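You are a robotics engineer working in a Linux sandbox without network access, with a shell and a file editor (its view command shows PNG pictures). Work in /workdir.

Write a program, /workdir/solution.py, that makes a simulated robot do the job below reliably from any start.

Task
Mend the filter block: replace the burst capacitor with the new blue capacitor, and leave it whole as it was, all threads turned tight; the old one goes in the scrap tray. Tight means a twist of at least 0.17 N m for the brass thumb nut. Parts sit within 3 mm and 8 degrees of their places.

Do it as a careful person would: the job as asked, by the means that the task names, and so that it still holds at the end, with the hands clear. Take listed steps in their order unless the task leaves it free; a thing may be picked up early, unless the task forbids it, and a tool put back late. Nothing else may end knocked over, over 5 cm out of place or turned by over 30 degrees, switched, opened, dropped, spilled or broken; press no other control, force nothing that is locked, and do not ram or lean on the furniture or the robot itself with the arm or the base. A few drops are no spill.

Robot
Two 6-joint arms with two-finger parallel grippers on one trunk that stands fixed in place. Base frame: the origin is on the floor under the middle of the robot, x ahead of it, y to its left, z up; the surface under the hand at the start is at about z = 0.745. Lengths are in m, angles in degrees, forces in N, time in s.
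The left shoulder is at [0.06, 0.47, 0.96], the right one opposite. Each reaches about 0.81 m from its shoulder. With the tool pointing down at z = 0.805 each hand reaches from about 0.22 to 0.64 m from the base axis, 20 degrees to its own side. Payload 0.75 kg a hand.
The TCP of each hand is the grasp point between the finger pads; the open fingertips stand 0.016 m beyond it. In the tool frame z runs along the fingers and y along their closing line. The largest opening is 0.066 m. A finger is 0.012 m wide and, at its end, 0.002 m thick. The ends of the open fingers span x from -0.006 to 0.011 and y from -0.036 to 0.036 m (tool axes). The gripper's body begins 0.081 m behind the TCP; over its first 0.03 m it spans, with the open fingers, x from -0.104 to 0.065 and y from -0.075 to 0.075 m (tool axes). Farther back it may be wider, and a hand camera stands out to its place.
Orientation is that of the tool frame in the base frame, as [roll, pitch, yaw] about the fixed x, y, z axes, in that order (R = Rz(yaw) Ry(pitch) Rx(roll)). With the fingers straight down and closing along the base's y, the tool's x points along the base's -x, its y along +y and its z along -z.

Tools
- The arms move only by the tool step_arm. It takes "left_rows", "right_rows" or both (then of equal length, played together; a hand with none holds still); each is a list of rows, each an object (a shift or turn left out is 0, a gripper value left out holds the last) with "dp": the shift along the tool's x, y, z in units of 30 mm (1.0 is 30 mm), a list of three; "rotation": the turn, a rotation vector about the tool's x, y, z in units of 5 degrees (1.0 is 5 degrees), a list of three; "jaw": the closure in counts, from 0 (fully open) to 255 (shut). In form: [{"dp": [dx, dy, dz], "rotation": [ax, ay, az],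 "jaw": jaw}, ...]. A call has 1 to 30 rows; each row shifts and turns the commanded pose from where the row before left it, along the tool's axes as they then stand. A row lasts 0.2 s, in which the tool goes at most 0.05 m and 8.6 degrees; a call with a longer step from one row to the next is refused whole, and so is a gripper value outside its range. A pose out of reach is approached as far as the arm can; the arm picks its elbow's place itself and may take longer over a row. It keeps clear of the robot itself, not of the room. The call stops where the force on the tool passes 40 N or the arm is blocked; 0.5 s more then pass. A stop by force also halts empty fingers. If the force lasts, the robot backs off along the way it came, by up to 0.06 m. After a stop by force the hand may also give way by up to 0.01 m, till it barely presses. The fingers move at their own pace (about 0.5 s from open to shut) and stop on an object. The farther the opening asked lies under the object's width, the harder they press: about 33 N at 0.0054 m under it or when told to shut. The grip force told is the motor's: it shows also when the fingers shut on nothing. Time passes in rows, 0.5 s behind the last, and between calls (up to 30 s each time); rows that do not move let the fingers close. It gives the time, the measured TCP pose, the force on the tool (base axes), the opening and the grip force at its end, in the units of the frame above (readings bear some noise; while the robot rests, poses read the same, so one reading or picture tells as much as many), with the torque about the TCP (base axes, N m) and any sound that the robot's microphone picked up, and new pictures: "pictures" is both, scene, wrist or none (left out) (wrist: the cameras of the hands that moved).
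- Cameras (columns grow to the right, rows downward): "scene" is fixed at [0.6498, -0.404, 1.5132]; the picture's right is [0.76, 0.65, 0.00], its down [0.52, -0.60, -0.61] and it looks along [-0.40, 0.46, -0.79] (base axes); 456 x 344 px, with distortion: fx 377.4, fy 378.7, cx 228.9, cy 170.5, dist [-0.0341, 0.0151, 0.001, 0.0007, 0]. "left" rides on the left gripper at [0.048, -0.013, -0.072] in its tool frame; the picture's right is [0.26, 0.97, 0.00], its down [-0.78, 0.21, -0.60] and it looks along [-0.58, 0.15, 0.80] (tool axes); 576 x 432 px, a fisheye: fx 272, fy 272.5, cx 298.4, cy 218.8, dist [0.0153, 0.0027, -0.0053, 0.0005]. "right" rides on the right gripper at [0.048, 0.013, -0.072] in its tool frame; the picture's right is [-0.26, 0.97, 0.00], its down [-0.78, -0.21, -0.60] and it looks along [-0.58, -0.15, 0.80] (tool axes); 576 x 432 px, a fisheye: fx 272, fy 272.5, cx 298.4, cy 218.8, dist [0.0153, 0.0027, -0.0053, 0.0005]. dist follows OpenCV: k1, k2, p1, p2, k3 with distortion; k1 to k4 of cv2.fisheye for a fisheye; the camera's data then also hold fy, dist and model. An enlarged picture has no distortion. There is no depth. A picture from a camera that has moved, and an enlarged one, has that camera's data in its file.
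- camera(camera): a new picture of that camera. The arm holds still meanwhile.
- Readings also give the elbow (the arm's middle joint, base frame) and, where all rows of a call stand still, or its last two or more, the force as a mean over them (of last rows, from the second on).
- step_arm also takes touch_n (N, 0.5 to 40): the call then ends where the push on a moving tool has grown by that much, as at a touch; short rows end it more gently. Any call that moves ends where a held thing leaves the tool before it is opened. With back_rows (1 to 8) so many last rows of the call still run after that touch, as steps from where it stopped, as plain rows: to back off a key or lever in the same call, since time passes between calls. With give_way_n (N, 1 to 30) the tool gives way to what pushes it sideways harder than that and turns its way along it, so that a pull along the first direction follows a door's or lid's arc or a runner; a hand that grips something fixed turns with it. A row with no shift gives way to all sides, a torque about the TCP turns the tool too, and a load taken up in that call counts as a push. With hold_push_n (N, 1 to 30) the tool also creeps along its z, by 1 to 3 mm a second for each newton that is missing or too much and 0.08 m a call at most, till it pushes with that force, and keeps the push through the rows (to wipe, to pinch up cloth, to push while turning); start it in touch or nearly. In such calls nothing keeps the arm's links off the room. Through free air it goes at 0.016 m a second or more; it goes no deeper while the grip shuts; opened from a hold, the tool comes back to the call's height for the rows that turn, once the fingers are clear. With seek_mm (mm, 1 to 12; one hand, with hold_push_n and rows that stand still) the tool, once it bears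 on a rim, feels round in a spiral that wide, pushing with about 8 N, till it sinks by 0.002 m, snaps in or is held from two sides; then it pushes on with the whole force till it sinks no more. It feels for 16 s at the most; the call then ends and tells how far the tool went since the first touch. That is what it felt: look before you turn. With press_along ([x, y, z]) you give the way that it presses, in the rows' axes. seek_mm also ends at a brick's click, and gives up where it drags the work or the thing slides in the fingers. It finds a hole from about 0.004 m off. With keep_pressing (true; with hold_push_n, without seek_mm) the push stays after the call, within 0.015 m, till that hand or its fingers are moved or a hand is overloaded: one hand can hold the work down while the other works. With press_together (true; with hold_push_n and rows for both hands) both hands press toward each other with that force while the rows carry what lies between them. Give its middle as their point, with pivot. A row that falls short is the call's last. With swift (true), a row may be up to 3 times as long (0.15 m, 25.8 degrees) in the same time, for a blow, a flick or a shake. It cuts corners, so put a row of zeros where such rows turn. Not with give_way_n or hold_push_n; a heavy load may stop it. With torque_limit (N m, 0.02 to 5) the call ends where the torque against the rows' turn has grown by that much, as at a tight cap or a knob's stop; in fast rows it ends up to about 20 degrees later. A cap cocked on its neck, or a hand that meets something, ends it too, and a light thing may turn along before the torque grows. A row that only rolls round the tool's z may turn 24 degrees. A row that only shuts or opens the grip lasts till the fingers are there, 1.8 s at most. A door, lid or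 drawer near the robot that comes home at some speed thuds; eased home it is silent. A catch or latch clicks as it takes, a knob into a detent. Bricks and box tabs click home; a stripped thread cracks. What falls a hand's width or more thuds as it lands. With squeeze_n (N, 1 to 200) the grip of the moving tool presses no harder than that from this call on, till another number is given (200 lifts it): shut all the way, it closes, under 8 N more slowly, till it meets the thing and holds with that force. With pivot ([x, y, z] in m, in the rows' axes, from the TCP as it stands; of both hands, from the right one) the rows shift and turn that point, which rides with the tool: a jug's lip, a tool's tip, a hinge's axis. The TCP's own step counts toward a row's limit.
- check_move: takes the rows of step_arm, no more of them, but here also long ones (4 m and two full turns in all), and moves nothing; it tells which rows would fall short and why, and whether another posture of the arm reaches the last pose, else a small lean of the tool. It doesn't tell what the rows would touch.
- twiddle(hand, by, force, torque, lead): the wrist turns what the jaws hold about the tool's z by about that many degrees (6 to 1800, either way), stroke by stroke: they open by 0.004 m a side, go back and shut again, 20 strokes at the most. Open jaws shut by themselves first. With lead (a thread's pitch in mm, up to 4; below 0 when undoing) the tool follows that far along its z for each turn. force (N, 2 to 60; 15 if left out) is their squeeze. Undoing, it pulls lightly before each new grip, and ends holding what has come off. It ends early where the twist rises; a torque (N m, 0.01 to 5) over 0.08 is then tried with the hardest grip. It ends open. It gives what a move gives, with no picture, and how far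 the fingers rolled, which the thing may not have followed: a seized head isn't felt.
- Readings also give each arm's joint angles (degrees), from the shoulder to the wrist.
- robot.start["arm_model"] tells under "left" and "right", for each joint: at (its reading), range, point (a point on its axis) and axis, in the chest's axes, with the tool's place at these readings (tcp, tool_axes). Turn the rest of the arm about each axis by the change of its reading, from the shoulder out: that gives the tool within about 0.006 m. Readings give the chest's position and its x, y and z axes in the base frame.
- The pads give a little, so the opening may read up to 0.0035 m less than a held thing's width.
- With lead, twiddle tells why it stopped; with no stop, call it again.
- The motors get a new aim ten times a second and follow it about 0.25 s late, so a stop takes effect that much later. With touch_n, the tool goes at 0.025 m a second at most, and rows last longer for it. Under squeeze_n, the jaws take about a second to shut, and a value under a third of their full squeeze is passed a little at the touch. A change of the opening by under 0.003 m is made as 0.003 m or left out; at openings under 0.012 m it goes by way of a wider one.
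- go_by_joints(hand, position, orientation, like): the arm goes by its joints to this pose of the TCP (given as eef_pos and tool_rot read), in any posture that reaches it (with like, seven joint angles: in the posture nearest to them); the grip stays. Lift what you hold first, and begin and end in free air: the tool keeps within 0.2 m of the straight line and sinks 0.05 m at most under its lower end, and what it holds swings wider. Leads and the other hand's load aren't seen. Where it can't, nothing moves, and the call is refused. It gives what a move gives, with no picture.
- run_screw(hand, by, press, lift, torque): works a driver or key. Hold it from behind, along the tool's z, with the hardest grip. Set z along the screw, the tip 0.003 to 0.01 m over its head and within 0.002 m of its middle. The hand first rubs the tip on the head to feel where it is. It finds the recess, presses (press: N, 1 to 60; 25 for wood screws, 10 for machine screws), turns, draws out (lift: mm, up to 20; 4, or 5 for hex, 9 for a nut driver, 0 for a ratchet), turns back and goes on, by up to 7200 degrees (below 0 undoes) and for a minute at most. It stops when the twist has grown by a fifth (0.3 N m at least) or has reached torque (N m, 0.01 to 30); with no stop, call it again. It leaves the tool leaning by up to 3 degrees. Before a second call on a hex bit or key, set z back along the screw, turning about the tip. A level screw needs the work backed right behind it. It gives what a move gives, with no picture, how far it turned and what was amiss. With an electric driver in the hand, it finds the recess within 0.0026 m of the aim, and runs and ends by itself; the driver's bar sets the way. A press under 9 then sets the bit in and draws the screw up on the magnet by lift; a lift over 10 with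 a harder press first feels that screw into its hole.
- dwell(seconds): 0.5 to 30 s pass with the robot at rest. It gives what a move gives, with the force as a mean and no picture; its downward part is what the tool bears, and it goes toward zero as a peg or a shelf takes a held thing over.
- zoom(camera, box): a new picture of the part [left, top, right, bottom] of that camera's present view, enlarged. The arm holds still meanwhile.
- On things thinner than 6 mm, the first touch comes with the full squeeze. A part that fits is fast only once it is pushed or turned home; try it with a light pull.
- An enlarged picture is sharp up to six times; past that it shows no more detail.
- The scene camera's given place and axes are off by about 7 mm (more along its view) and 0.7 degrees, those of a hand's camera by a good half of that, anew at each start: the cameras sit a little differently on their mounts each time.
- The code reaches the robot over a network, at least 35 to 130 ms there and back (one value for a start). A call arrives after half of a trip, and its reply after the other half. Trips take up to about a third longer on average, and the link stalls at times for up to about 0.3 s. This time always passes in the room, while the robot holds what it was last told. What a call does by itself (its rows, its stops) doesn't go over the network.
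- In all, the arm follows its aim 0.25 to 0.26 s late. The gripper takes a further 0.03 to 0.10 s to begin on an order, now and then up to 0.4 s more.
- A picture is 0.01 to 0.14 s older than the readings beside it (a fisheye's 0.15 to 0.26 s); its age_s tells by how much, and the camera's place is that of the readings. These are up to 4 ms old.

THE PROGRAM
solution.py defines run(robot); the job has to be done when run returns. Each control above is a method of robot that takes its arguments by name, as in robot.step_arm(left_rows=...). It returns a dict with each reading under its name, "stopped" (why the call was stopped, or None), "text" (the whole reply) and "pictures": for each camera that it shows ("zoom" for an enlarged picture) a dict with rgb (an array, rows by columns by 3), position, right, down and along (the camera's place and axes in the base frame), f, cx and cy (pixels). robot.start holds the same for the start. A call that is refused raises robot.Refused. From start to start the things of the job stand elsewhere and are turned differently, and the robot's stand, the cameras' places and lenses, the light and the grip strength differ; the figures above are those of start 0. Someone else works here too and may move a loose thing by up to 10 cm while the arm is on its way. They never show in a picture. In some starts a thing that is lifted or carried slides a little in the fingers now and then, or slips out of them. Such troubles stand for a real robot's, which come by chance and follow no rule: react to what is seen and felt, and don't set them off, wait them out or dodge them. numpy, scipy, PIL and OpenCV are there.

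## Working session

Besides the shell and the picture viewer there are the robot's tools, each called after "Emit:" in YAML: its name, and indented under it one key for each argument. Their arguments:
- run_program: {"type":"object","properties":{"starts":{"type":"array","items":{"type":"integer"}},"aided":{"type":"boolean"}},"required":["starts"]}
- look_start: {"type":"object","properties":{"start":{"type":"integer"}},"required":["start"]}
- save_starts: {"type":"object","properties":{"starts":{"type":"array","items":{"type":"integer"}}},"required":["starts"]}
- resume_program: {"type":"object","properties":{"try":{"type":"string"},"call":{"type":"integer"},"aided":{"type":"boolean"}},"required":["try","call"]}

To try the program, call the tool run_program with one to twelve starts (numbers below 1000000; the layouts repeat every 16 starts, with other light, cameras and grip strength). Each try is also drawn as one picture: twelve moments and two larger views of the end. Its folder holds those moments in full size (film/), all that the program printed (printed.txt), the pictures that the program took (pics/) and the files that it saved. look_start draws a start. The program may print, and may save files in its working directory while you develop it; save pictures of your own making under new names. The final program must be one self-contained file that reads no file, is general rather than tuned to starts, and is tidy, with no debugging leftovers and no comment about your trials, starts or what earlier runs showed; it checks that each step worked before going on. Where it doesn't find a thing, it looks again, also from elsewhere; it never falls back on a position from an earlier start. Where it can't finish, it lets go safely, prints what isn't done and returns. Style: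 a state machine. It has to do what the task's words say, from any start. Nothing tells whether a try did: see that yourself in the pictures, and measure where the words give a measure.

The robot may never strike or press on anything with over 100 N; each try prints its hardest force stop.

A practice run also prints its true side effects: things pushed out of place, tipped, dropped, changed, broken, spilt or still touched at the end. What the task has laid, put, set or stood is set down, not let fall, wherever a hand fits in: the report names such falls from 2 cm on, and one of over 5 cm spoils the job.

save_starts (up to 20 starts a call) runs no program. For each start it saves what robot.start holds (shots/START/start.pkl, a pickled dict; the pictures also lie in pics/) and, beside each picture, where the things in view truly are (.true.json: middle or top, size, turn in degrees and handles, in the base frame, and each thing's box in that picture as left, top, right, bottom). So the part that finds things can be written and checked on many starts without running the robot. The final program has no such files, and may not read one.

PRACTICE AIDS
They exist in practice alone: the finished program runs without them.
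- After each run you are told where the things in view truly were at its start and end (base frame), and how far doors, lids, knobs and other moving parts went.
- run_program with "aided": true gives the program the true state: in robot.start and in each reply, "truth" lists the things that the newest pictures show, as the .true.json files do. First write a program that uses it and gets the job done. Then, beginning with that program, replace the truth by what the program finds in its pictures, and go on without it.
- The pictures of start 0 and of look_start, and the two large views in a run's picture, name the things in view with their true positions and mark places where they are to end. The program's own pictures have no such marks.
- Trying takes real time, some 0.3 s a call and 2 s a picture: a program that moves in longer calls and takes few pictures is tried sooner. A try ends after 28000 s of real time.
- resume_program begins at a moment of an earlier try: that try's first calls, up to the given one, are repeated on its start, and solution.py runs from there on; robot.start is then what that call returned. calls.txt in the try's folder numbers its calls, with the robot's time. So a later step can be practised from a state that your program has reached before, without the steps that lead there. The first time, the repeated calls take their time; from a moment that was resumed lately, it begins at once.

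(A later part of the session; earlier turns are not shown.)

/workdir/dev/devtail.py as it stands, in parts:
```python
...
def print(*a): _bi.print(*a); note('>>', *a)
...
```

```bash
cd /workdir; cat src/50_bench.py
```

```text
# ---------------------------------------------------------------- finding and handling parts

SAFE_Z = 52.0                   # the TCP travels at this height, or higher with the cover
AREA = (-200, 170, -380, 380)   # where loose parts are looked for
VIEWS = [downward((x, y, 130)) for x in (-30, 70) for y in (0, -115, 115, -230, 230)]


class Bench:
    """What is known of the things on the board, and the ways of handling them."""

    def __init__(self, robot):
        self.link = Link(robot)
        self.arms = [Arm(self.link, 'left'), Arm(self.link, 'right')]
        self.nuts = [Nut('left nut', shift(y=STUD_Y)), Nut('right nut', shift(y=-STUD_Y))]
        self.cover = Cover('cover', SAME)
        self.fitted = [Capacitor('capacitor', None, shift(0, y, SLOT_Z)) for y in SLOTS]
        self.new = Capacitor('new capacitor', 'blue')
        self.tray = Tray('scrap tray')
        self.parts = [*self.nuts, self.cover, *self.fitted, self.new, self.tray]
        self.bad_spots = []

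    def solids(self, but=None):
        return [solid.moved(part.place) for part in self.parts if part is not but and part.pose is not None
                for solid in part.solids]

    def load(self, arm):
        return next((part for part in self.parts if part.arm is arm), None)

    # seeing

    def landmarks(self):
        """The model of the block, with the capacitors that are known to be in its clips."""
        solids, cover = self.solids() + STUDS, self.cover.pose if self.cover.seated else None
        fitted = [(part.pose, self.model(part, part.pose)) for part in (*self.fitted, self.new)
                  if part.seated and part.colour == 'blue' and cover is None]

        def edges(eye):
            found = block_edges(eye, solids, cover)
            for at, model in fitted:
                more = model(apply(inv(at), eye))
                found = found + more[(abs(more.points[:, 0]) < 13) | (more.points[:, 2] > 6)].moved(at)
            return found
        return edges

    def model(self, part, at):
        """The edges of a part at about this pose, less those behind other parts."""
        solids = [solid.moved(inv(at)) for solid in self.solids(part)]
        return lambda eye: part.edges(eye).unhidden(eye, solids)

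    def look(self, arm, needed=False):
        """Take a picture and, if the block is in it, put the arm's readings right by it."""
        picture, known = arm.picture(), bool(arm.sightings)
        for slack in [(4, 4, 3, 0.6, 0.6, 1)] * known + [(15, 15, 10, 4, 4, 4)] * (needed or not known):
            fit = search(picture, self.landmarks(), SAME, slack, 2.5 * slack[0], pivot=picture.tool[:3, 3])
            picture.spread = fit.spread[:3].max() if fit.share > 0.6 else math.inf
            if picture.spread < 4:
                arm.correct(picture, fit.pose)
                return picture
        if needed:
            raise Trouble(f'the {arm.name} camera cannot make out the block')
        return picture

    def resting(self, part, at):
        """The level pose in which a part would lie at this place."""
        solids = [*GROUND, *FIXTURES, *([CLIPS, *self.solids(part)] if part.small else [])]
        height = max(solid.top_at(at[:3, 3]) for solid in solids if solid not in STUDS)
        return shift(*at[:2, 3], height + part.rest) @ spin(heading(at))

    def lose(self, part):
        """Note that a part has to be looked for, near its last place."""
        part.lay(self.resting(part, part.place))
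        part.lost = True

    def mark_known(self, part, picture):
        """Mark the known things in a picture that have a colour of this part."""
        others = [other.showy() for other in self.parts if other is not part and not other.lost
                  and {patch[0] for patch in other.patches} & {patch[0] for patch in part.patches}]
        picture.paint('known', [CHOKE.corners(), *others], 1)

    def places(self, part, picture):
        """Level poses in which a part may be lying, the likeliest first."""
        if part.pose is not None:
            yield self.resting(part, part.pose)
        self.mark_known(part, picture)
        spots = [(score - (0 if part.pose is None else distance(at, part.pose) / 1000), at @ shift(z=-part.patch_z))
                 for surface in (BOARD_Z, PLATE_Z, TABLE_Z, 0.0, -20.0)
                 for score, at in likely_poses(picture, part.patches, AREA, surface + part.rest + part.patch_z, part.yaws)
                 if score > 0.1]
        for _, at in sorted(spots, key=lambda spot: -spot[0]):
            if abs(self.resting(part, at)[2, 3] - at[2, 3]) < 7:
                yield from (at @ spin(twist) for twist in part.twists)

    def recognise(self, part, picture):
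        """Note where a part that lies about is, if it is in the picture that was just taken."""
        best, found, tried = 0.58, None, []
        for at in self.places(part, picture):
            fit = search(picture, self.model(part, at), at, (6, 6, min(1 + picture.spread, 4), *part.play), 8)
            if fit.share > best:
                best, found = fit.share, fit.pose
            if distance(at, picture.tool) < 150 and all(distance(at, other) > 15 for other in tried):
                tried.append(at)
            if best > 0.78 or part.tumbled:
                break
        if best <= 0.78 and part.tumbles and (found is None or part.lost or part.tumbled):
            if any(self.examine(part, picture.arm, at) for at in tried[:4]):
                return True
        if found is not None:
            part.lay(found)
        return found is not None

    def examine(self, part, arm, at):
        """Look closely for a part that may have tumbled near this level pose."""
        picture = arm.close_up(at @ shift(*part.middle), part.size + 22)
        self.mark_known(part, picture)
        best, found = 0.5, None
        for tumble in [inv(at) @ part.pose, *part.tumbles] if part.tumbled else part.tumbles:
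            model = self.model(part, at @ tumble)
            fit = search(picture, lambda eye: model(apply(inv(tumble), eye)).moved(tumble), at, (10, 10, 10, *part.sway), 18,
                         pivot=apply(tumble, part.middle))
            seen = fit.pose @ tumble
            mistaken = part in self.nuts and colours(picture, 'known', apply(seen, [part.middle]))[0] > 0
            if fit.share > best and part.looks_right(picture, seen) and not mistaken:
                best, found = fit.share, seen
            if best > 0.8:
                break
        if found is not None:
            part.lay(found)
            part.tumbled = lean(found) > 6 or abs(self.resting(part, found)[2, 3] - found[2, 3]) > 4
        return found is not None

    def nearest(self, tool):
        return min(self.arms, key=lambda arm: arm.span(tool))

    def survey(self, view):
        """A picture by the hand that is nearest to a pose, from there."""
        arm = self.nearest(view)
        self.travel(arm, arm.eased(view), OPEN if self.load(arm) is None else None)
        return self.look(arm)

    def find(self, part):
        """Look for a part from one place after another, the likeliest first; gives the picture with it."""
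        near = SAME if part.pose is None else part.pose
        for view in sorted(VIEWS, key=lambda view: distance(view @ shift(-10), near)):
            if self.nearest(view).span(view) < EASY_SPAN + 80:
                picture = self.survey(view)
                if self.recognise(part, picture):
                    return picture
        raise Trouble(f'the {part.name} is nowhere to be seen')

    def regard(self, part):
        """See how a part sits in the fingers."""
        arm, held = part.arm, part.held
        self.check_grip(part)
        edges = part.edges(apply(inv(held), arm.mount[:3, 3]))
        picture = arm.picture(apply(part.place, edges.points[norm(edges.points, axis=1) < 45] * 1.2))
        fit = search(picture, lambda eye: part.edges(apply(inv(held), eye)).moved(held), picture.tool,
                     (4, 0.7, 3, 1, 5, 1), 6, 0.65, pivot=part.pinch[1], reaches=(30, 18, 10, 6, 6))
        if fit.share > 0.42:
            part.held = inv(picture.tool) @ fit.pose @ held
        return fit.share > 0.42

    # choosing

    def obstacles(self, part):
        return [*FIXTURES, *self.solids(part), *self.bad_spots]

    def strain(self, arm, tool, part, solids):
        """How awkward a tool pose is; infinite if it cannot be had."""
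        if tool[2, 2] > -math.cos(math.radians(MAX_LEAN)) or norm((apply(tool, arm.wrist) - arm.chest)[:2]) < TRUNK:
            return math.inf
        span, (bend, roll) = max(arm.span(tool), arm.span(shift(z=part.lift) @ tool)), np.abs(arm.wrist_joints(tool))
        if span > MAX_SPAN or roll > MAX_ROLL or not 25 < bend < 115:
            return math.inf
        finger = FINGER_POINTS + [0, part.opening / 2, 0]
        points = apply(tool, np.vstack([finger, finger * [1, -1, 1], BODY_POINTS]))
        fingers, body = np.split(np.min([solid.clearance(points) for solid in (*GROUND, *solids)], axis=0), [2 * len(finger)])
        room = min(fingers.min(), body.min() - 8, CLUTTER.clearance(points[2 * len(finger):]).min() - 8,
                   BODY.moved(tool).clearance([(0, y, STUD_TOP) for y in (-STUD_Y, STUD_Y)]).min() - 8)
        return lean(tool) / 4 + max(0.0, span - 580) / 4 + roll / 100 + max(0.0, 4 - room) ** 3

    def best_goal(self, arm, part, held, goals):
        """The least strain with which a part, held so, gets to one of the goals, and that goal."""
        solids, best = self.obstacles(part), (math.inf, None)
        for goal in sorted(goals, key=lambda goal: lean(goal @ inv(held))):
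            tool = goal @ inv(held)
            if lean(tool) / 4 >= best[0]:
                break
            best = min(best, (self.strain(arm, tool, part, solids), goal), key=lambda pair: pair[0])
        return best

    def plan(self, part, goals):
        """The arm and the tool pose with which to take a part to one of the goals, with its pose in
        the tool; None if no arm can."""
        solids, grips = self.obstacles(part), part.grips()
        off_middle = [norm(apply(grip, part.pinch[1]) - part.pinch[0]) for grip in grips]
        options = [(self.strain(arm, at @ grip, part, solids) + off_middle[k] / 2, arm, at, k)
                   for arm in self.arms for at in part.alike(part.pose) for k, grip in enumerate(grips)]
        least, best, onward = 60.0, None, {}
        for strain, arm, at, k in sorted(options, key=lambda option: option[0]):
            if strain >= least:
                break
            if (arm, k) not in onward:
                onward[arm, k] = self.best_goal(arm, part, inv(grips[k]), goals)[0]
            if strain + onward[arm, k] < least:
                least, best = strain + onward[arm, k], (arm, at @ grips[k], inv(grips[k]))
        return best

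    def free_spots(self, part, arms, kept=()):
        """Goals at the best free place on the board that these arms can reach."""
        solids, body = [*self.obstacles(part), *kept], part.solids[0]
        foot = np.vstack([*level_grid(-1, 1, -1, 1, 0, 0.25)]) * body.high + body.low[2] * UP + 4 * UP
        places = np.vstack([*level_grid(*BOARD, BOARD_Z + part.rest, 5)])
        costs = norm(places[:, :2] - part.place[:2, 3], axis=1) / 40
        for arm in arms:
            spans = norm(places + (0, 0, 215) - arm.points[1] - arm.error[:3], axis=1)
            costs = costs + np.maximum(spans - 565, 0) / 3
        options = []
        for yaw in (0, 90, -90):
            points = places[:, None] + apply(spin(yaw), foot)
            room = np.min([solid.clearance(points).min(1) for solid in solids], axis=0)
            margin = np.minimum(points[..., :2] - BOARD[::2], BOARD[1::2] - points[..., :2]).min((1, 2))
            total = costs + (np.maximum(36 - room, 0) / 9) ** 2 + (np.maximum(12 - margin, 0) / 7) ** 2 + abs(yaw) / 90
            total[(room < 8) | (margin < part.margin)] = math.inf
            options.append((total.min(), shift(*places[total.argmin()]) @ spin(yaw)))
        cost, spot = min(options, key=lambda option: option[0])
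        return part.ways_down(spot) if cost < 45 else []

    # moving

    def travel(self, arm, target, jaw=None):
        """Take a hand to a pose, over everything on the board and with the other hand out of the way."""
        for other in self.arms:
            if other is not arm and distance(other.pose, other.home) > 40:
                self.cross(other, other.home)
        self.cross(arm, target, jaw)

    def cross(self, arm, target, jaw=None):
        load = self.load(arm)
        height, step = SAFE_Z + 12 * (load is self.cover), 30.0 if load is None else 18.0
        arm.recall(target)
        way = difference(target, arm.pose)
        if norm(way[:2]) > 12 or norm(way[3:]) > 15:
            for end in (arm.pose, target):
                if end[2, 3] < height - 5:
                    arm.go(arm.eased(shift(z=height - end[2, 3]) @ end), step)
        arm.go(arm.eased(target, MAX_SPAN), step, jaw=jaw, rest=2)
        if load is not None:
            self.check_grip(load)

    def check_grip(self, part):
        if part.arm.gap < part.width - 6:
            self.lose(part)
            raise Trouble(f'the {part.name} is not in the fingers')

    def pick(self, part, goals):
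        """Take hold of a part and lift it, so that it can go to one of the goals; False if no arm can."""
        for _ in range(5):
            if part.lost:
                self.find(part)
            plan = self.plan(part, goals)
            if plan is None:
                return False
            arm, tool, held = plan
            tool = self.close_in(arm, part, inv(part.pose) @ tool)
            if tool is not None:
                break
        else:
            raise Trouble(f'the {part.name} does not stay in sight')
        self.enclose(arm, part, tool, 20)
        off = (inv(arm.pose) @ tool)[:3, 3]
        self.take(arm, part, FULL_GRIP)
        part.arm, part.held = arm, shift(off[0], 0, off[2]) @ held
        self.lift(part)
        return True

    def close_in(self, arm, part, grip):
        """Bring the open fingers just over a part.  Gives the tool pose for the grip, or None if the
        part is not quite where it was thought."""
        expected = part.pose
        for height in (48, 24):
            self.travel(arm, arm.eased(part.pose @ grip @ shift(z=-height), MAX_SPAN), part.opening)
            picture = self.look(arm, part.seated)
            if not part.seated and not self.recognise(part, picture):
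                self.lose(part)
                return None
            miss = difference(part.pose, expected)
            if norm(miss[:3]) > 9 or norm(miss[3:]) > 10:
                return None
        return part.pose @ grip

    def enclose(self, arm, part, tool, height):
        """Bring the open fingers round a part, from this height along their own direction."""
        arm.settle(tool @ shift(z=-height), 1.1, 4.0, 3)
        for _ in range(3):
            if (inv(arm.pose) @ tool)[2, 3] < 1.5:
                break
            arm.move(tool, 3, touch_n=8, rest=1)
        if (inv(arm.pose) @ tool)[2, 3] > 4:
            if not part.seated:
                self.bad_spots += [Solid((0, y - 2, TIP), (8, y + 2, TIP + 8), frame=arm.pose) for y in (-arm.gap / 2, arm.gap / 2)]
            raise Trouble(f'the fingers met something beside the {part.name}')
        arm.settle(tool, 1.6, 2.2, 4)

    def take(self, arm, part, force):
        if not part.width - 3 < arm.grip(0, force) < part.width + 4:
            if part in self.nuts or not part.seated:
                self.lose(part)
            raise Trouble(f'the fingers did not close on the {part.name}')

    def lift(self, part):
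        arm, start = part.arm, part.arm.pose[2, 3]
        for _ in range(3):
            left = start + part.lift - arm.pose[2, 3]
            if left < 3 or arm.rise(left + 4, 2.5):
                break
        if arm.pose[2, 3] < start + part.lift / 2:
            arm.slacken(1)
            part.arm = None
            raise Trouble(f'the {part.name} does not come away')
        part.seated = False
        self.check_grip(part)

    def hold(self, part, goals):
        """Get a part into a hand that can take it to one of the goals; gives the best of them."""
        for _ in range(5):
            if part.arm is not None or self.pick(part, goals):
                goal = self.best_goal(part.arm, part, part.held, goals)[1]
                if goal is not None:
                    return goal
            if not any(self.lay_down(part, arms) for arms in (self.arms, self.arms[:1], self.arms[1:])):
                break
        self.bad_spots.clear()
        if part.arm is None and not part.seated:
            self.lose(part)
        raise Trouble(f'neither hand can take the {part.name} where it has to go')

    def lay_down(self, part, arms):
        """Lay a part on a free place that these arms can reach; False if that cannot be done."""
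        spots = self.free_spots(part, arms)
        if part.arm is None and not self.pick(part, spots):
            return False
        goal = self.best_goal(part.arm, part, part.held, spots)[1]
        if goal is not None:
            self.set_down(part, goal)
        return goal is not None

    def release(self, part):
        arm = part.arm
        arm.grip(part.opening)
        part.lay(part.place)
        arm.go(arm.eased(arm.pose @ shift(z=-24), MAX_SPAN), 6)

    def set_down(self, part, goal):
        arm = part.arm
        self.travel(arm, arm.eased(shift(z=26) @ goal @ inv(part.held), MAX_SPAN))
        self.look(arm)
        self.regard(part)
        tool = arm.eased(goal @ inv(part.held), MAX_SPAN)
        arm.settle(arm.eased(shift(z=14) @ tool, MAX_SPAN), 3.0, 6.0, 2)
        for force in (4, 7):
            stopped = arm.sink(arm.pose[2, 3] - tool[2, 3] + 20, touch_n=force)
            self.check_grip(part)
            if stopped and arm.pose[2, 3] - tool[2, 3] < 7 + lean(tool) / 6:
                self.release(part)
                return part.lay(self.resting(part, part.pose))
        self.bad_spots += [solid.moved(goal) for solid in part.solids]
        raise Trouble(f'the {part.name} did not come to rest where it should')

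    def line_up(self, part, goal, height, within):
        """Bring a held part to this height over its goal."""
        arm, above = part.arm, shift(z=height) @ goal
        self.travel(arm, arm.eased(shift(z=8) @ above @ inv(part.held), MAX_SPAN))
        for _ in range(3):
            self.look(arm)
            if not self.regard(part):
                raise Trouble(f'the {part.name} cannot be made out in the fingers')
            miss = difference(above, part.place)
            if norm(miss[:2]) < 1.3 * within and abs(miss[2]) < 3 and norm(miss[3:]) < 2:
                return
            arm.settle(above @ inv(part.held), within)

    def insert(self, part, goals, height, catch, seek):
        """Lower a part from this height over one of the goals till it is past what it may catch on,
        catch above the goal, feeling for the way where it does.  Gives that goal."""
        goal = self.hold(part, goals)
        arm = part.arm
        for _ in range(3):
            self.line_up(part, goal, height, 0.8)
            arm.sink(height + 16, 1.5, touch_n=4)
            for width in (None, seek):
                if part.place[2, 3] - goal[2, 3] > catch:
                    arm.press(5, width)
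            self.check_grip(part)
            if self.regard(part) and part.place[2, 3] - goal[2, 3] <= catch:
                return goal
            arm.rise(goal[2, 3] + height + 4 - part.place[2, 3], 4)
        raise Trouble(f'the {part.name} does not go into its place')
```

```bash
cd /workdir; cat src/60_job.py
```

```text
# ---------------------------------------------------------------- the job

STROKE = 2 * MAX_ROLL
TIGHT, TIGHT_ENOUGH = 0.26, 0.21    # N m, over the 0.17 that is asked for; the second if the grip slips
MEETING = (340, 0, 1000)            # where the hands meet, from the floor under the robot
TRIES = 8                           # for each state and part


class Job(Bench):
    """The states of the job.  Each gives the next one, and may be entered again after trouble."""

    def __init__(self, robot):
        super().__init__(robot)
        self.part = None                    # the one that is being worked on
        self.old = self.slot = self.interrupted = None
        self.scrapped = False

    def run(self):
        state, troubles = self.find_the_block, Counter()
        while state is not None:
            try:
                state = state()
            except (Trouble, ValueError) as trouble:
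                print(f'{state.__name__}: {trouble}')
                troubles[state, self.part] += 1
                self.interrupted = self.interrupted if state == self.recover else state
                state = self.recover if troubles[state, self.part] < TRIES else self.give_up

    # getting one's bearings

    def find_the_block(self):
        for picture in self.first_pictures():
            block = find_block(picture)
            if block is not None:
                self.link.origin = self.link.origin @ shift(*block[:2, 3]) @ spin(heading(block))
                self.arms = [Arm(self.link, arm.name) for arm in self.arms]
                return self.get_ready
        raise Trouble('the filter block is nowhere to be seen')

    def first_pictures(self):
        yield Picture(self.link.start['pictures']['scene'], self.link.origin)
        for arm in self.arms:
            self.cross(arm, arm.home)
        yield Picture(self.link.call('camera', camera='scene')['pictures']['scene'], self.link.origin)
        for arm, x in itertools.product(self.arms, (330, 430)):
            self.travel(arm, arm.eased(downward((x, arm.side * 90, 190))))
            yield arm.picture()

    def get_ready(self):
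        """Set both hand cameras right, and see that the new capacitor and the tray are there."""
        for arm, part in zip(self.arms, (self.new, self.tray)):
            for x, y, z in ((-30, 170, 110), (-10, 130, 90), (-60, 210, 130)):
                self.travel(arm, arm.eased(downward((x, arm.side * y, z))), OPEN)
                if not arm.calibrated:
                    arm.calibrate()
                picture = self.look(arm)
                if arm.calibrated and arm.sightings:
                    break
            else:
                raise Trouble(f'the {arm.name} camera cannot be set right')
            self.recognise(part, picture)
        for part in (self.tray, self.new):
            if part.lost:
                self.find(part)
        self.part = self.nuts[0]
        return self.undo_nut

    # working a nut on its stud

    def nut_grip(self, arm, nut, yaw):
        return arm.eased(nut.home @ shift(z=nut.height) @ spin(yaw) @ nut.grips()[0], MAX_SPAN)

    def reach_round(self, nut, sense):
        """Set the open fingers round the nut, wound back for a stroke in this sense; gives the arm."""
        arm = self.nearest(nut.home @ nut.grips()[0])
        for height in (30, 16):
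            self.travel(arm, arm.eased(shift(z=height) @ self.nut_grip(arm, nut, 0), MAX_SPAN), nut.opening)
            self.look(arm, True)
        arm.roll(arm.roll_left(-sense))
        self.enclose(arm, nut, self.nut_grip(arm, nut, heading(arm.pose) - 180), 14)
        return arm

    def regrip(self, arm, nut, sense, force):
        """Take a fresh hold of the nut, with the wrist wound back for a stroke in this sense."""
        if arm.gap < nut.opening - 5:
            arm.grip(nut.opening)
            arm.settle(self.nut_grip(arm, nut, heading(arm.pose) - 180), 2.0, 2.5, 2)
            if arm.roll(arm.roll_left(-sense), torque_limit=0.3):
                raise Trouble(f'the fingers met something beside the {nut.name}')
            arm.settle(self.nut_grip(arm, nut, heading(arm.pose) - 180), 1.3, 2.5, 2)
        self.take(arm, nut, force)

    def comes_off(self, arm, nut):
        """Pull lightly at the gripped nut, and keep it in the hand if its thread does not hold it."""
        start = arm.pose[2, 3]
        for force in (6, 9):
            arm.rise(start + nut.lift - arm.pose[2, 3], 2, touch_n=force)
            if arm.pose[2, 3] > start + 8:
                nut.arm, nut.held, nut.seated, nut.cocked = arm, inv(nut.grips()[0]), False, False
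                return True
        return False

    # opening the block

    def undo_nut(self):
        """The nut resists again at the end of its thread, so the strokes near there are slow."""
        nut = self.part
        arm = self.reach_round(nut, -1)
        for _ in range(12):
            self.regrip(arm, nut, -1, FULL_GRIP)
            start, rise = arm.joints[5], min(THREAD - nut.height, PITCH * STROKE / 360)
            last = (nut.turns + STROKE / 360) * PITCH > THREAD
            stopped = arm.roll(-STROKE, rise, 8 if last else 23.5, torque_limit=0.8 if nut.tight or nut.cocked else 0.15)
            nut.turns, nut.tight = nut.turns + abs(arm.joints[5] - start) / 360, False
            if (stopped or last) and self.comes_off(arm, nut):
                return self.seat_nut if self.new.seated else self.put_aside
        raise Trouble(f'the {nut.name} does not come off')

    def put_aside(self):
        """Lay a nut or the cover on the board; the nuts keep off the places that suit the cover."""
        part = self.part
        if part is self.cover and part.seated:
            self.find(self.new)     # it may have been moved to where the cover is to go
        kept = [solid.moved(spot) for arm in self.arms if part is not self.cover
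                for spot in self.free_spots(self.cover, [arm]) for solid in self.cover.solids]
        spots = [spot for arm in ([part.arm] if part.arm else self.arms) for spot in self.free_spots(part, [arm], kept)]
        self.set_down(part, self.hold(part, spots))
        self.part = next((part for part in (*self.nuts, self.cover) if part.seated), None)
        if self.part is None:
            return self.inspect
        return self.put_aside if self.part is self.cover else self.undo_nut

    def inspect(self):
        """Tell the burst capacitor from the sound ones, and which way the red ends point."""
        for x, z in ((15, 55), (30, 70), (0, 80)):
            picture = self.survey(downward((x, 0, z)))
            blues = [np.nanmedian(colours(picture, 'blue', level_grid(-12, 12, y - 6, y + 6, SLOT_Z + 10, 1)))
                     for y in SLOTS]
            reds = [[np.nanmedian(colours(picture, 'red', level_grid(x - 1, x + 1, y - 6, y + 6, SLOT_Z + 10, 1)))
                     for x in (-18, 18)] for y in SLOTS]
            order = np.argsort(blues)
            forward = [reds[k][1] - reds[k][0] for k in order[1:]]
            if picture.spread < 2 and blues[order[1]] - blues[order[0]] > 0.2 and forward[0] * forward[1] > 0.04:
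                for part in self.fitted:
                    part.colour, part.pose = 'blue', part.home @ spin(180 * (forward[0] < 0))
                self.part = self.old = self.fitted[order[0]]
                self.old.name, self.old.colour, self.slot = 'burst capacitor', 'yellow', self.old.pose
                return self.scrap_old
        raise Trouble('no burst capacitor can be made out')

    # the exchange

    def tray_goals(self):
        return [self.tray.pose @ shift(x, y, 11 + 19 * math.sin(math.radians(abs(tilt)))) @ spin(yaw) @ spin(tilt, Y)
                for tilt in range(-30, 31, 10) for yaw in range(0, 360, 30)
                for x, y in ((0, 0), (-13, -23), (-13, 23), (13, -23), (13, 23))]

    def tray_view(self):
        return downward(self.tray.pose[:3, 3] + (-10, 0, 150))

    def scrap_old(self):
        old, tray = self.old, self.tray
        for _ in range(3):
            self.hold(old, self.tray_goals())
            arm, expected = old.arm, tray.pose
            self.travel(arm, arm.eased(self.tray_view(), MAX_SPAN))
            if not self.recognise(tray, self.look(arm)):
                self.find(tray)
            elif distance(tray.pose, expected) < 15:
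                break
        self.set_down(old, self.hold(old, self.tray_goals()))
        return self.check_tray

    def check_tray(self):
        old, tray = self.old, self.tray
        picture = self.survey(self.tray_view())
        if not self.recognise(tray, picture):
            picture = self.find(tray)
        yellow = colours(picture, 'yellow', apply(tray.pose, level_grid(-38, 38, -48, 48, 11, 2)))
        if (yellow > np.nanmedian(yellow) + 0.08).sum() < 60:
            self.find(old)
            if (abs(apply(inv(tray.pose), old.pose[:3, 3])) > (45, 55, 20)).any():
                raise Trouble(f'the {old.name} is not in the {tray.name}')
        self.scrapped, self.part = True, self.new
        return self.seat_new

    def seat_new(self):
        new = self.new
        self.link.heard = ''
        goal = self.insert(new, new.alike(self.slot), 21, 11, 3)
        for force in (15, 24):
            if 'snap' not in self.link.heard:
                high = new.place[2, 3] - goal[2, 3]
                if high > 5:
                    new.arm.settle(shift(z=high) @ goal @ inv(new.held), 1.2, tries=3)
                new.arm.press(force)
        if not (self.regard(new) or 'snap' in self.link.heard) or new.place[2, 3] > goal[2, 3] + 3.5:
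            raise Trouble(f'the {new.name} does not snap into its clips')
        self.release(new)
        new.seat(self.slot)
        self.part = self.cover
        return self.seat_cover

    # closing the block

    def seat_cover(self):
        cover = self.cover
        self.insert(cover, [cover.home], 24, 3, 5)
        cover.arm.press(4)
        self.release(cover)
        pictures = (self.survey(downward((x, 0, z))) for x, z in ((0, 80), (-25, 100), (20, 65)))
        if not any(picture.spread < 2 and self.recognise(cover, picture) for picture in pictures):
            self.lose(cover)
        if cover.lost or max(distance(cover.pose, cover.home), cover.pose[2, 3]) > 3:
            raise Trouble(f'the {cover.name} does not sit on the block')
        cover.seat(shift(*cover.pose[:2, 3]) @ spin(heading(cover.pose)))
        self.part = self.nuts[0]
        return self.seat_nut

    def seat_nut(self):
        nut = self.part
        self.insert(nut, nut.alike(nut.home @ shift(z=THREAD)), 13, 3.2, 3)
        if nut.place[2, 3] < THREAD - 1.5:      # the right way up, it stops at the start of its thread
            nut.upside_down = True
            raise Trouble(f'the {nut.name} is upside down')
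        self.release(nut)
        nut.seat(nut.home)
        nut.turns = THREAD / PITCH
        return self.tighten_nut

    def turn_nut(self):
        """Turn a nut over by passing it to the other hand, which faces the first."""
        nut, giver = self.part, self.part.arm
        taker = next(arm for arm in self.arms if arm is not giver)
        meeting = inv(self.link.origin) @ shift(*MEETING) @ spin(-90 * giver.side, X)
        self.travel(giver, giver.least_wound([meeting @ spin(yaw) @ inv(nut.held) for yaw in range(0, 360, 90)]))
        grip = nut.grips()[0] @ shift(-2)
        seen = taker.least_wound([nut.place @ nut.OVER @ spin(yaw) @ grip for yaw in (-90, 90)]) @ inv(grip)
        try:
            self.cross(taker, seen @ grip @ shift(-30, 0, -90), OPEN)
            for doubt, back in ((70, 45), (10, 20), (6, 8), (6, 0)):
                fit = self.sight_face(taker, seen @ shift(z=10.7), doubt)
                if fit.share > 0.5:
                    seen = fit.pose @ shift(z=-10.7)
                elif back > 10:
                    raise Trouble(f'the {nut.name} cannot be made out in the other hand')
                taker.settle(seen @ grip @ shift(z=-back), 1.2, 1.2, 4)
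            if abs(taker.grip(0, FULL_GRIP) - nut.width) > 3:
                raise Trouble(f'the fingers did not close on the {nut.name}')
            nut.arm, nut.held, nut.upside_down = taker, inv(taker.pose) @ seen, False
        finally:
            empty = taker if nut.arm is giver else giver
            empty.grip(nut.opening)
            empty.go(empty.pose @ shift(z=-70), 10)
        return self.seat_nut

    def sight_face(self, arm, face, doubt):
        """The best fit of a nut's face that is held out to a hand, up to doubt from where it is expected."""
        picture = arm.close_up(face, 26 + doubt)
        fits = []
        for measure in ('yellow', 'light'):     # its face may glare
            rim = circle((0, 0, 0), 12.6, measure).outline(apply(inv(face), picture.camera[:3, 3]), slant=-0.1)
            spots = likely_poses(picture, [(measure, -8, 8, -8, 8)], (-doubt, doubt, -doubt, doubt), 0, (0,), 3, face)
            fits += [Fit(picture, lambda eye: rim, guess, (8, 8, 8, 2, 2, 0))
                     for guess in (face, *(at for score, at in spots if score > 0.05))]
        return max(fits, key=lambda fit: fit.share)

    def tighten_nut(self):
        """Run the nut down with a light grip that slips when it bears, then turn it tight with a hard one."""
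        nut = self.part
        arm = self.reach_round(nut, 1)
        while True:
            self.regrip(arm, nut, 1, LIGHT_GRIP)
            start, drop = arm.joints[5], min(nut.height, PITCH * STROKE / 360)
            bears = arm.roll(STROKE, -drop, torque_limit=0.1)
            nut.turns -= abs(arm.joints[5] - start) / 360
            if bears or nut.turns < -1.5:
                self.regrip(arm, nut, 1, FULL_GRIP)
                if arm.roll(90, 0, 3, torque_limit=TIGHT if nut.turns > -2.5 else TIGHT_ENOUGH):
                    break
                nut.turns -= 90 / 360
                if nut.turns < -4.5:
                    nut.turns = THREAD / PITCH if self.comes_off(arm, nut) else 0.0
                    raise Trouble(f'the {nut.name} does not get tight')
        if nut.turns > 1.5:
            nut.cocked = True
            raise Trouble(f'the {nut.name} binds before it is down')
        nut.tight = True
        arm.grip(nut.opening)
        arm.rise(30)
        self.part = next((nut for nut in self.nuts if not nut.tight), None)
        return self.finish if self.part is None else self.seat_nut

    # trouble and the end

    def back_off(self):
        """Note what has left the fingers, and get the hands up into free air."""
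        self.link.call('dwell', seconds=1.0)
        for arm in self.arms:
            if self.load(arm) is not None:
                with suppress(Trouble):
                    self.check_grip(self.load(arm))
            if arm.pose[2, 3] < SAFE_Z - 5:
                if self.load(arm) is None and arm.gap > 8:
                    arm.grip(min(arm.gap + 10, OPEN))
                arm.rise(SAFE_Z - arm.pose[2, 3], 5)

    def recover(self):
        """Take the job up again where things now stand."""
        self.back_off()
        part, closing = self.part, self.new.seated
        if part in self.nuts and part.lost:
            self.find(part)
        if part in self.nuts and part.upside_down and part.arm is not None:
            return self.turn_nut
        if self.interrupted in (self.seat_new, self.seat_cover, self.seat_nut) and part.arm is not None:
            self.lay_down(part, [part.arm])     # a fresh grip may serve better
        if part in self.nuts:
            if part.arm is None and distance(part.pose, part.home) < 4:
                part.seat(part.home)
                return self.tighten_nut if closing and not part.cocked else self.undo_nut
            return self.seat_nut if closing else self.put_aside
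        if part is not None and part is self.old:
            return self.check_tray if part.lost else self.scrap_old
        return self.interrupted

    def give_up(self):
        """Lay down what is in the hands, and tell what is left to do."""
        with suppress(Trouble, ValueError):
            self.back_off()
        for part in self.parts:
            with suppress(Trouble, ValueError):
                if part.arm is not None:
                    self.lay_down(part, [part.arm])
            with suppress(Trouble, ValueError):
                if part.arm is not None:
                    part.arm.sink(part.place[2, 3] - TABLE_Z + 10, touch_n=7)
                    self.release(part)
        for done, task in ((self.scrapped, 'the burst capacitor is not in the scrap tray'),
                           (self.new.seated, 'the new capacitor is not in its clips'),
                           (self.cover.seated, 'the cover is not on the block'),
                           *((nut.tight, f'the {nut.name} is not tight') for nut in self.nuts)):
            if not done:
                print(f'Not done: {task}')
        return self.finish

    def finish(self):
        for arm in self.arms:
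            with suppress(Trouble, ValueError):
                self.cross(arm, arm.home)


def run(robot):
    Job(robot).run()
```

```bash
cd /workdir; cp -r src dev/src_v7; cat dev/mk.sh; cat dev/ed.py; cat src/[0-9]*.py > /tmp/clean.py; awk 'length>120{print FILENAME": "FNR": "length}' src/*.py; python3 -m pyflakes /tmp/clean.py 2>&1 | head; python3 - <<'E'
import re,collections
s=open('/tmp/clean.py').read()
names=collections.Counter(re.findall(r'[A-Za-z_][A-Za-z_0-9]*',s))
defs=re.findall(r'def (\w+)',s)+re.findall(r'^([A-Z_]+)\b',s,re.M)+re.findall(r'self\.(\w+)',s)
print([d for d in set(defs) if names[d]<2])
E
for f in src/*.py; do tail -c 30 $f | xxd | tail -1; done
```

```text
#!/bin/bash
cat /workdir/src/[0-9]*.py /workdir/dev/devtail.py - > /workdir/solution.py
def sub(p,a,b,n=1):
    p=P_(p); s=open(p).read(); assert s.count(a)>=1,(p,a); open(p,'w').write(s.replace(a,b) if n==0 else s.replace(a,b,n))
def cut(p,a,b,new):
    p=P_(p); s=open(p).read(); i=s.index(a); j=s.index(b,i+1) if b else len(s); open(p,'w').write(s[:i]+new+s[j:])
def P_(p):
    import glob
    return glob.glob(f'/workdir/src/{p}*')[0] if '/' not in p else p
src/20_pictures.py: 178: 122
src/30_parts.py: 40: 122
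src/30_parts.py: 70: 125
src/30_parts.py: 82: 136
src/30_parts.py: 114: 122
src/30_parts.py: 132: 121
src/30_parts.py: 159: 124
src/30_parts.py: 248: 123
src/50_bench.py: 87: 122
src/50_bench.py: 118: 125
src/50_bench.py: 176: 126
src/50_bench.py: 300: 132
src/60_job.py: 113: 121
python3.13: No module named pyflakes
['__getitem__', '__neg__', '__add__']bash: xxd: command not found
bash: xxd: command not found
bash: xxd: command not found
bash: xxd: command not found
bash: xxd: command not found
bash: xxd: command not found
```

```bash
cd /workdir; python3 - <<'E'
import re
s=open('/tmp/clean.py').read().split('\n')
for i,l in enumerate(s):
    if l.startswith('# -----'):
        print(i, repr(s[i-3]), repr(s[i-2]), repr(s[i-1]), l)
E
cat dev/devtail.py; cat dev/fliptest.py; cat dev/faults.py; cat dev/sum.py
```

```text
26 '    """A step did not work."""' '' '' # ---------------------------------------------------------------- rigid poses and solids
126 '        return (leave > np.maximum(enter, 1.5 / norm(ray, axis=1))) & (enter < 1)' '' '' # ---------------------------------------------------------------- pictures and edge fitting
434 '    return found' '' '' # ---------------------------------------------------------------- the hand and the block
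509 '    return None' '' '' # ---------------------------------------------------------------- the loose parts
688 '        return self.RIM.outline(eye, 21.5)' '' '' # ---------------------------------------------------------------- the arms
987 '            self.error = min(self.sightings, key=doubt)[2]' '' '' # ---------------------------------------------------------------- finding and handling parts
1384 '                return goal' '            arm.rise(goal[2, 3] + height + 4 - part.place[2, 3], 4)' "        raise Trouble(f'the {part.name} does not go into its place')" # ---------------------------------------------------------------- the job

# ================= dev only
import pickle as _pk, time as _tm, sys as _sys, types as _ty, traceback as _tb, builtins as _bi
np.set_printoptions(precision=2, suppress=True, linewidth=200)
LOG = []; FITS = []; PICS = []; BASE = 0; _OUT = open('trace.txt', 'w')
def note(*a): _bi.print(*a, file=_OUT, flush=True)
def print(*a): _bi.print(*a); note('>>', *a)
_call = Link.call
def _logged(self, name, **k):
    o = _call(self, name, **k); LOG.append((name, '', k, o))
    h = 'left' if 'left_rows' in k else 'right' if 'right_rows' in k else None
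    if h and JOB:
        a = [a for a in JOB[0].arms if a.name == h][0]; P = a.pose
        opts = {n: v for n, v in k.items() if 'rows' not in n}
        snd = [l for l in o['text'].split('\n') if any(w in l.lower() for w in ('sound', 'heard', 'click', 'thud', 'crack', 'micro'))]
        note(f"  #{BASE + len(LOG)} t={o['time']:.0f} {h[0]} {_sys._getframe(2).f_code.co_name}/{_who()} n={len(k[h + '_rows'])} {' '.join(f'{n[:5]}={v}' for n, v in opts.items() if n != 'press_along')} p={P[:3,3].round(1)} tilt={np.degrees(P[:2,2]).round(1)} j={a.joints[5]:.0f} sp={a.span(P):.0f} F={o[h+'_ft_force']} tw={a.twist:.2f} gap={a.gap:.1f} {str(o['stopped'] or '')[-60:] if 'hold' in str(opts) else str(o['stopped'] or '')[:17]} {o.get('heard', '')}")
    return o
def _who():
    f = _sys._getframe(2)
    while f and not isinstance(f.f_locals.get('self'), Bench): f = f.f_back
    return f.f_code.co_name if f else ''
Link.call = _logged
JOB = []
_init = Fit.__init__
def _fit(self, picture, *a, **k):
    _init(self, picture, *a, **k)
    self.n = len(LOG) - 1
    if hasattr(self, 'edges'): FITS.append((len(LOG) - 1, _who(), picture.project(apply(inv(picture.camera) @ self.pose, self.edges.points)).astype(np.float32), self.good, self.share, self.spread))
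Fit.__init__ = _fit
def _best():
    c = [f for f in FITS if f[0] == len(LOG) - 1 and f[1] == _sys._getframe(1).f_code.co_name[1:]]
    return f'share {max(f[4] for f in c):.2f} of {len(c)}' if c else 'no fit'
ORG = [None]
def _rel(o):
    for x in o.get('truth', []):
        if x['name'] == 'filter block' and 'centre' in x: ORG[0] = 1000 * np.array(x['centre']) - [28, 0, -25]
    return JOB[0].link.origin[:3, 3] if ORG[0] is None else ORG[0]
def _list(o, words):
    org = _rel(o)
    return ' '.join(f"<{x['name'][:7]} {(1000 * np.array(x['centre']) - org).round().astype(int).tolist()} {x.get('yaw')} {x.get('tilt')}>" for x in o.get('truth', []) if any(w in x['name'] for w in words.split(',')) and 'centre' in x and not ('blue' in x['name'] and abs(abs(1000 * x['centre'][1] - org[1]) - 38) < 2 and abs(x['centre'][2] - .797) < .0015))
def truth(word):
    for n, t, k, o in LOG[::-1]:
        if o.get('pictures'): return _list(o, word)
def _word(p): return {'Nut': 'nut', 'Cover': 'cover', 'Tray': 'tray'}.get(type(p).__name__, 'burst' if 'burst' in p.name else 'blue cap')
import io as _io
CASES = []
class _Slim(_pk.Pickler):
    def persistent_id(s, o):
        if isinstance(o, np.ndarray) and o.size > 20000: return o.shape
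        if JOB and o is JOB[0].link.robot: return 'robot'
def _case(kind, *args):
    _mod(); f = _io.BytesIO(); _Slim(f).dump((JOB[0], args)); CASES.append((kind, len(LOG), f.getvalue()))
_l0 = Bench.look
def _look(self, arm, *a):
    _case('look', arm, *a); p = _l0(self, arm, *a); PICS.append((len(LOG) - 1, p.camera, p.tool, p.gap)); note(f'    look #{BASE + len(LOG)} {_best()} spread {p.spread:.2f} err {arm.error}'); return p
Bench.look = _look
_r0 = Bench.recognise
def _recognise(self, part, picture):
    _case('recognise', part, picture.camera, picture.tool, picture.gap, picture.spread); ok = _r0(self, part, picture); note(f'    recognise {part.name} {ok} {_best()}', '' if part.pose is None else f'{part.pose[:3,3]} yaw {heading(part.pose):.0f} lean {lean(part.pose):.1f}', truth(_word(part))); return ok
Bench.recognise = _recognise
_x0 = Bench.examine
def _examine(self, part, arm, at):
    _case('examine', part, arm, at); t = _tm.process_time(); ok = _x0(self, part, arm, at)
    note(f'    examine #{BASE + len(LOG)} {part.name} at {at[:3,3].round()} {ok} {_best()} {_tm.process_time() - t:.0f}s', f'{apply(part.pose, part.middle)} axis {part.pose[:3, 0 if isinstance(part, Capacitor) else 2]}' if ok else '', truth(_word(part))); return ok
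Bench.examine = _examine
_g0 = Bench.regard
def _regard(self, part):
    _case('regard', part); b = part.held; ok = _g0(self, part); PICS.append((len(LOG) - 1, part.arm.pose @ part.arm.mount, part.arm.pose, part.arm.gap))
    note(f'    regard #{BASE + len(LOG)} {part.name} {ok} {_best()} held {part.held[:3,3]} change {difference(part.held, b)} place {part.place[:3,3]}', truth(_word(part))); return ok
Bench.regard = _regard
def _mod():
    if getattr(_sys.modules.get(__name__), 'Job', None) is Job: return
    m = _ty.ModuleType(__name__); m.__dict__.update(globals()); _sys.modules[__name__] = m
def snap(name):
    _mod(); job = JOB[0]; link = job.link
    r, link.robot = link.robot, None
    try: _pk.dump(job, open(f'snap_{BASE + len(LOG)}.pkl', 'wb'))
    finally: link.robot = r
    note(f'== {name} at call {BASE + len(LOG)}')
def restore(robot, run, base):
    global BASE
    import glob
    BASE = base; _mod()
    job = _pk.load(open(sorted(glob.glob(f'/workdir/runs/{run}*/snap_{base}.pkl'), key=len)[0], 'rb'))
    job.link.robot = robot; JOB[:] = [job]; job.link.readings = robot.start if "left_eef_pos" in robot.start else job.link.readings
    return job
def dump():
    _pk.dump(CASES, open('cases.pkl', 'wb'))
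    _pk.dump(LOG, open('log.pkl', 'wb')); _pk.dump(FITS, open('fits.pkl', 'wb')); _pk.dump(PICS, open('pics.pkl', 'wb'))
def _wrap_state(name):
    f = getattr(Job, name)
    def g(self): snap(name); return f(self)
    g.__name__ = name; setattr(Job, name, g)
for _n in ('get_ready undo_nut put_aside inspect scrap_old check_tray seat_new seat_cover seat_nut turn_nut tighten_nut recover give_up finish').split():
    if hasattr(Job, _n): _wrap_state(_n)
def run(robot):
    t = _tm.time()
    try:
        JOB[:] = [Job(robot)]; JOB[0].run()
    except Exception:
        note(_tb.format_exc()); raise
    finally:
        dump(); note('real', _tm.time() - t, 'cpu', _tm.process_time())
def tr(word): return _list(JOB[0].link.call('camera', camera='scene'), word)
def resume(robot, run, base, f):
    J = restore(robot, run, base)
    try: f(J)
    except Exception: note(_tb.format_exc())
    finally: dump()
import os as _os, re as _re
_START = int(_re.search(r'start(\d+)', _os.getcwd())[1]) if 'start' in _os.getcwd() else 0
_gr, _pa = Job.get_ready, Job.put_aside
def get_ready(self):
    s = _gr(self); self.part = self.nuts[_START not in (16, 19)]; return s
def put_aside(self):
    nut = self.part; nut.upside_down = True; self.new.seated = True
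    return self.turn_nut
def tighten_nut(self):
    note('>> threaded at', tr('nut')); return self.finish
Job.get_ready, Job.put_aside, Job.tighten_nut = get_ready, put_aside, tighten_nut
_s0 = Job.sight_face
def sight_face(self, arm, near, doubt):
    f = _s0(self, arm, near, doubt)
    note(f'    see #{BASE + len(LOG)} share {f.share:.2f} moved {difference(f.pose, near)[:3].round(1)}')
    return f
Job.sight_face = sight_face
_tn = Job.turn_nut
def turn_nut(self):
    r = _tn(self); self.regard(self.part); return r
Job.turn_nut = turn_nut
import os as _os, re as _re
_START = int(_re.search(r'start(\d+)', _os.getcwd())[1]) if 'start' in _os.getcwd() else -1
_play = Arm.play; _COUNT = Counter()
def _faulty(self, path, jaw=None, rest=0, **o):
    J = JOB[0]; part = J.load(self); f = _sys._getframe(3)
    if part is not None and f.f_code.co_name == 'cross':
        key = part.name.split()[0] + ('2' if J.new.seated else '')
        n = _COUNT[key]; _COUNT[key] += 1
        for k, m, frac in FAULTS.get(_START, ()):
            if k == key and m == n:
                _play(self, path[:max(1, int(len(path) * frac))], rest=1)
                note(f'>> FAULT drop {part.name} {m} at {part.place[:3, 3].round()}')
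                self.grip(min(part.width + 14, 66)); self.step([{'dp': [0, 0, 0]}] * 3); self.grip(0); note('    landed', tr(_word(part)))
                return 'the held thing left the tool'
    return _play(self, path, jaw, rest, **o)
Arm.play = _faulty
import sys,re,glob
for d in [d for a in sys.argv[1:] if a[0]!='-' for d in sorted(glob.glob(f'/workdir/runs/{a}*'),key=lambda s:(len(s),s))]:
    T=open(d+'/trace.txt').read().split('\n'); t=0; out=[]; ev=[]; last=''; fm=(0,'')
    for l in T:
        l=re.sub(' +',' ',l.replace('np.float64','')).replace('[ ','[')
        m=re.match(r' #(\d+) t=(\d+) (\w) (\S+) ',l)
        if m:
            t=int(m[2]); F=eval(re.search(r'F=(\[.*?\])',l)[1]); f=sum(v*v for v in F)**.5
            if f>13 and 'press' not in l and 'seat_new' not in l: ev.append(f'F{f:.0f}@{m[1]}:{m[4].split("/")[1]}')
            if 'seek_' in l: ev.append(f'seek@{m[1]}({t-tp}s)')
            if 'stopped' in l and 'touch' not in l and 'torqu' not in l and 'seek' not in l: ev.append(f'STOP@{m[1]}')
            if re.search(r'thud|crack|clat|click',l): ev.append(f'SND@{m[1]}:{l.split()[-1]}')
            tp=t
        elif l.startswith('=='): w=l.split(); out.append(f'{"".join(x[0] for x in w[1].split("_"))}{w[-1]}')
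        elif l.startswith('>>'): ev.append(f'\n   !! t={t} '+l[3:]+'\n  ')
        elif 'Error' in l or 'Trouble' in l: ev.append('\n   EXC '+l)
        elif 'recognise' in l and 'False' in l: ev.append('lost:'+l.split(' False')[0].split()[-1])
        elif 'regard' in l and 'False' in l: ev.append('unseen:'+l.split()[1])
        elif l.startswith('real'): last=f'real {float(l.split()[1]):.0f} cpu {float(l.split()[3]):.0f}'
    print(d[14:],f't={t}',last,' '.join(out)); print('  ',' '.join(ev))
```

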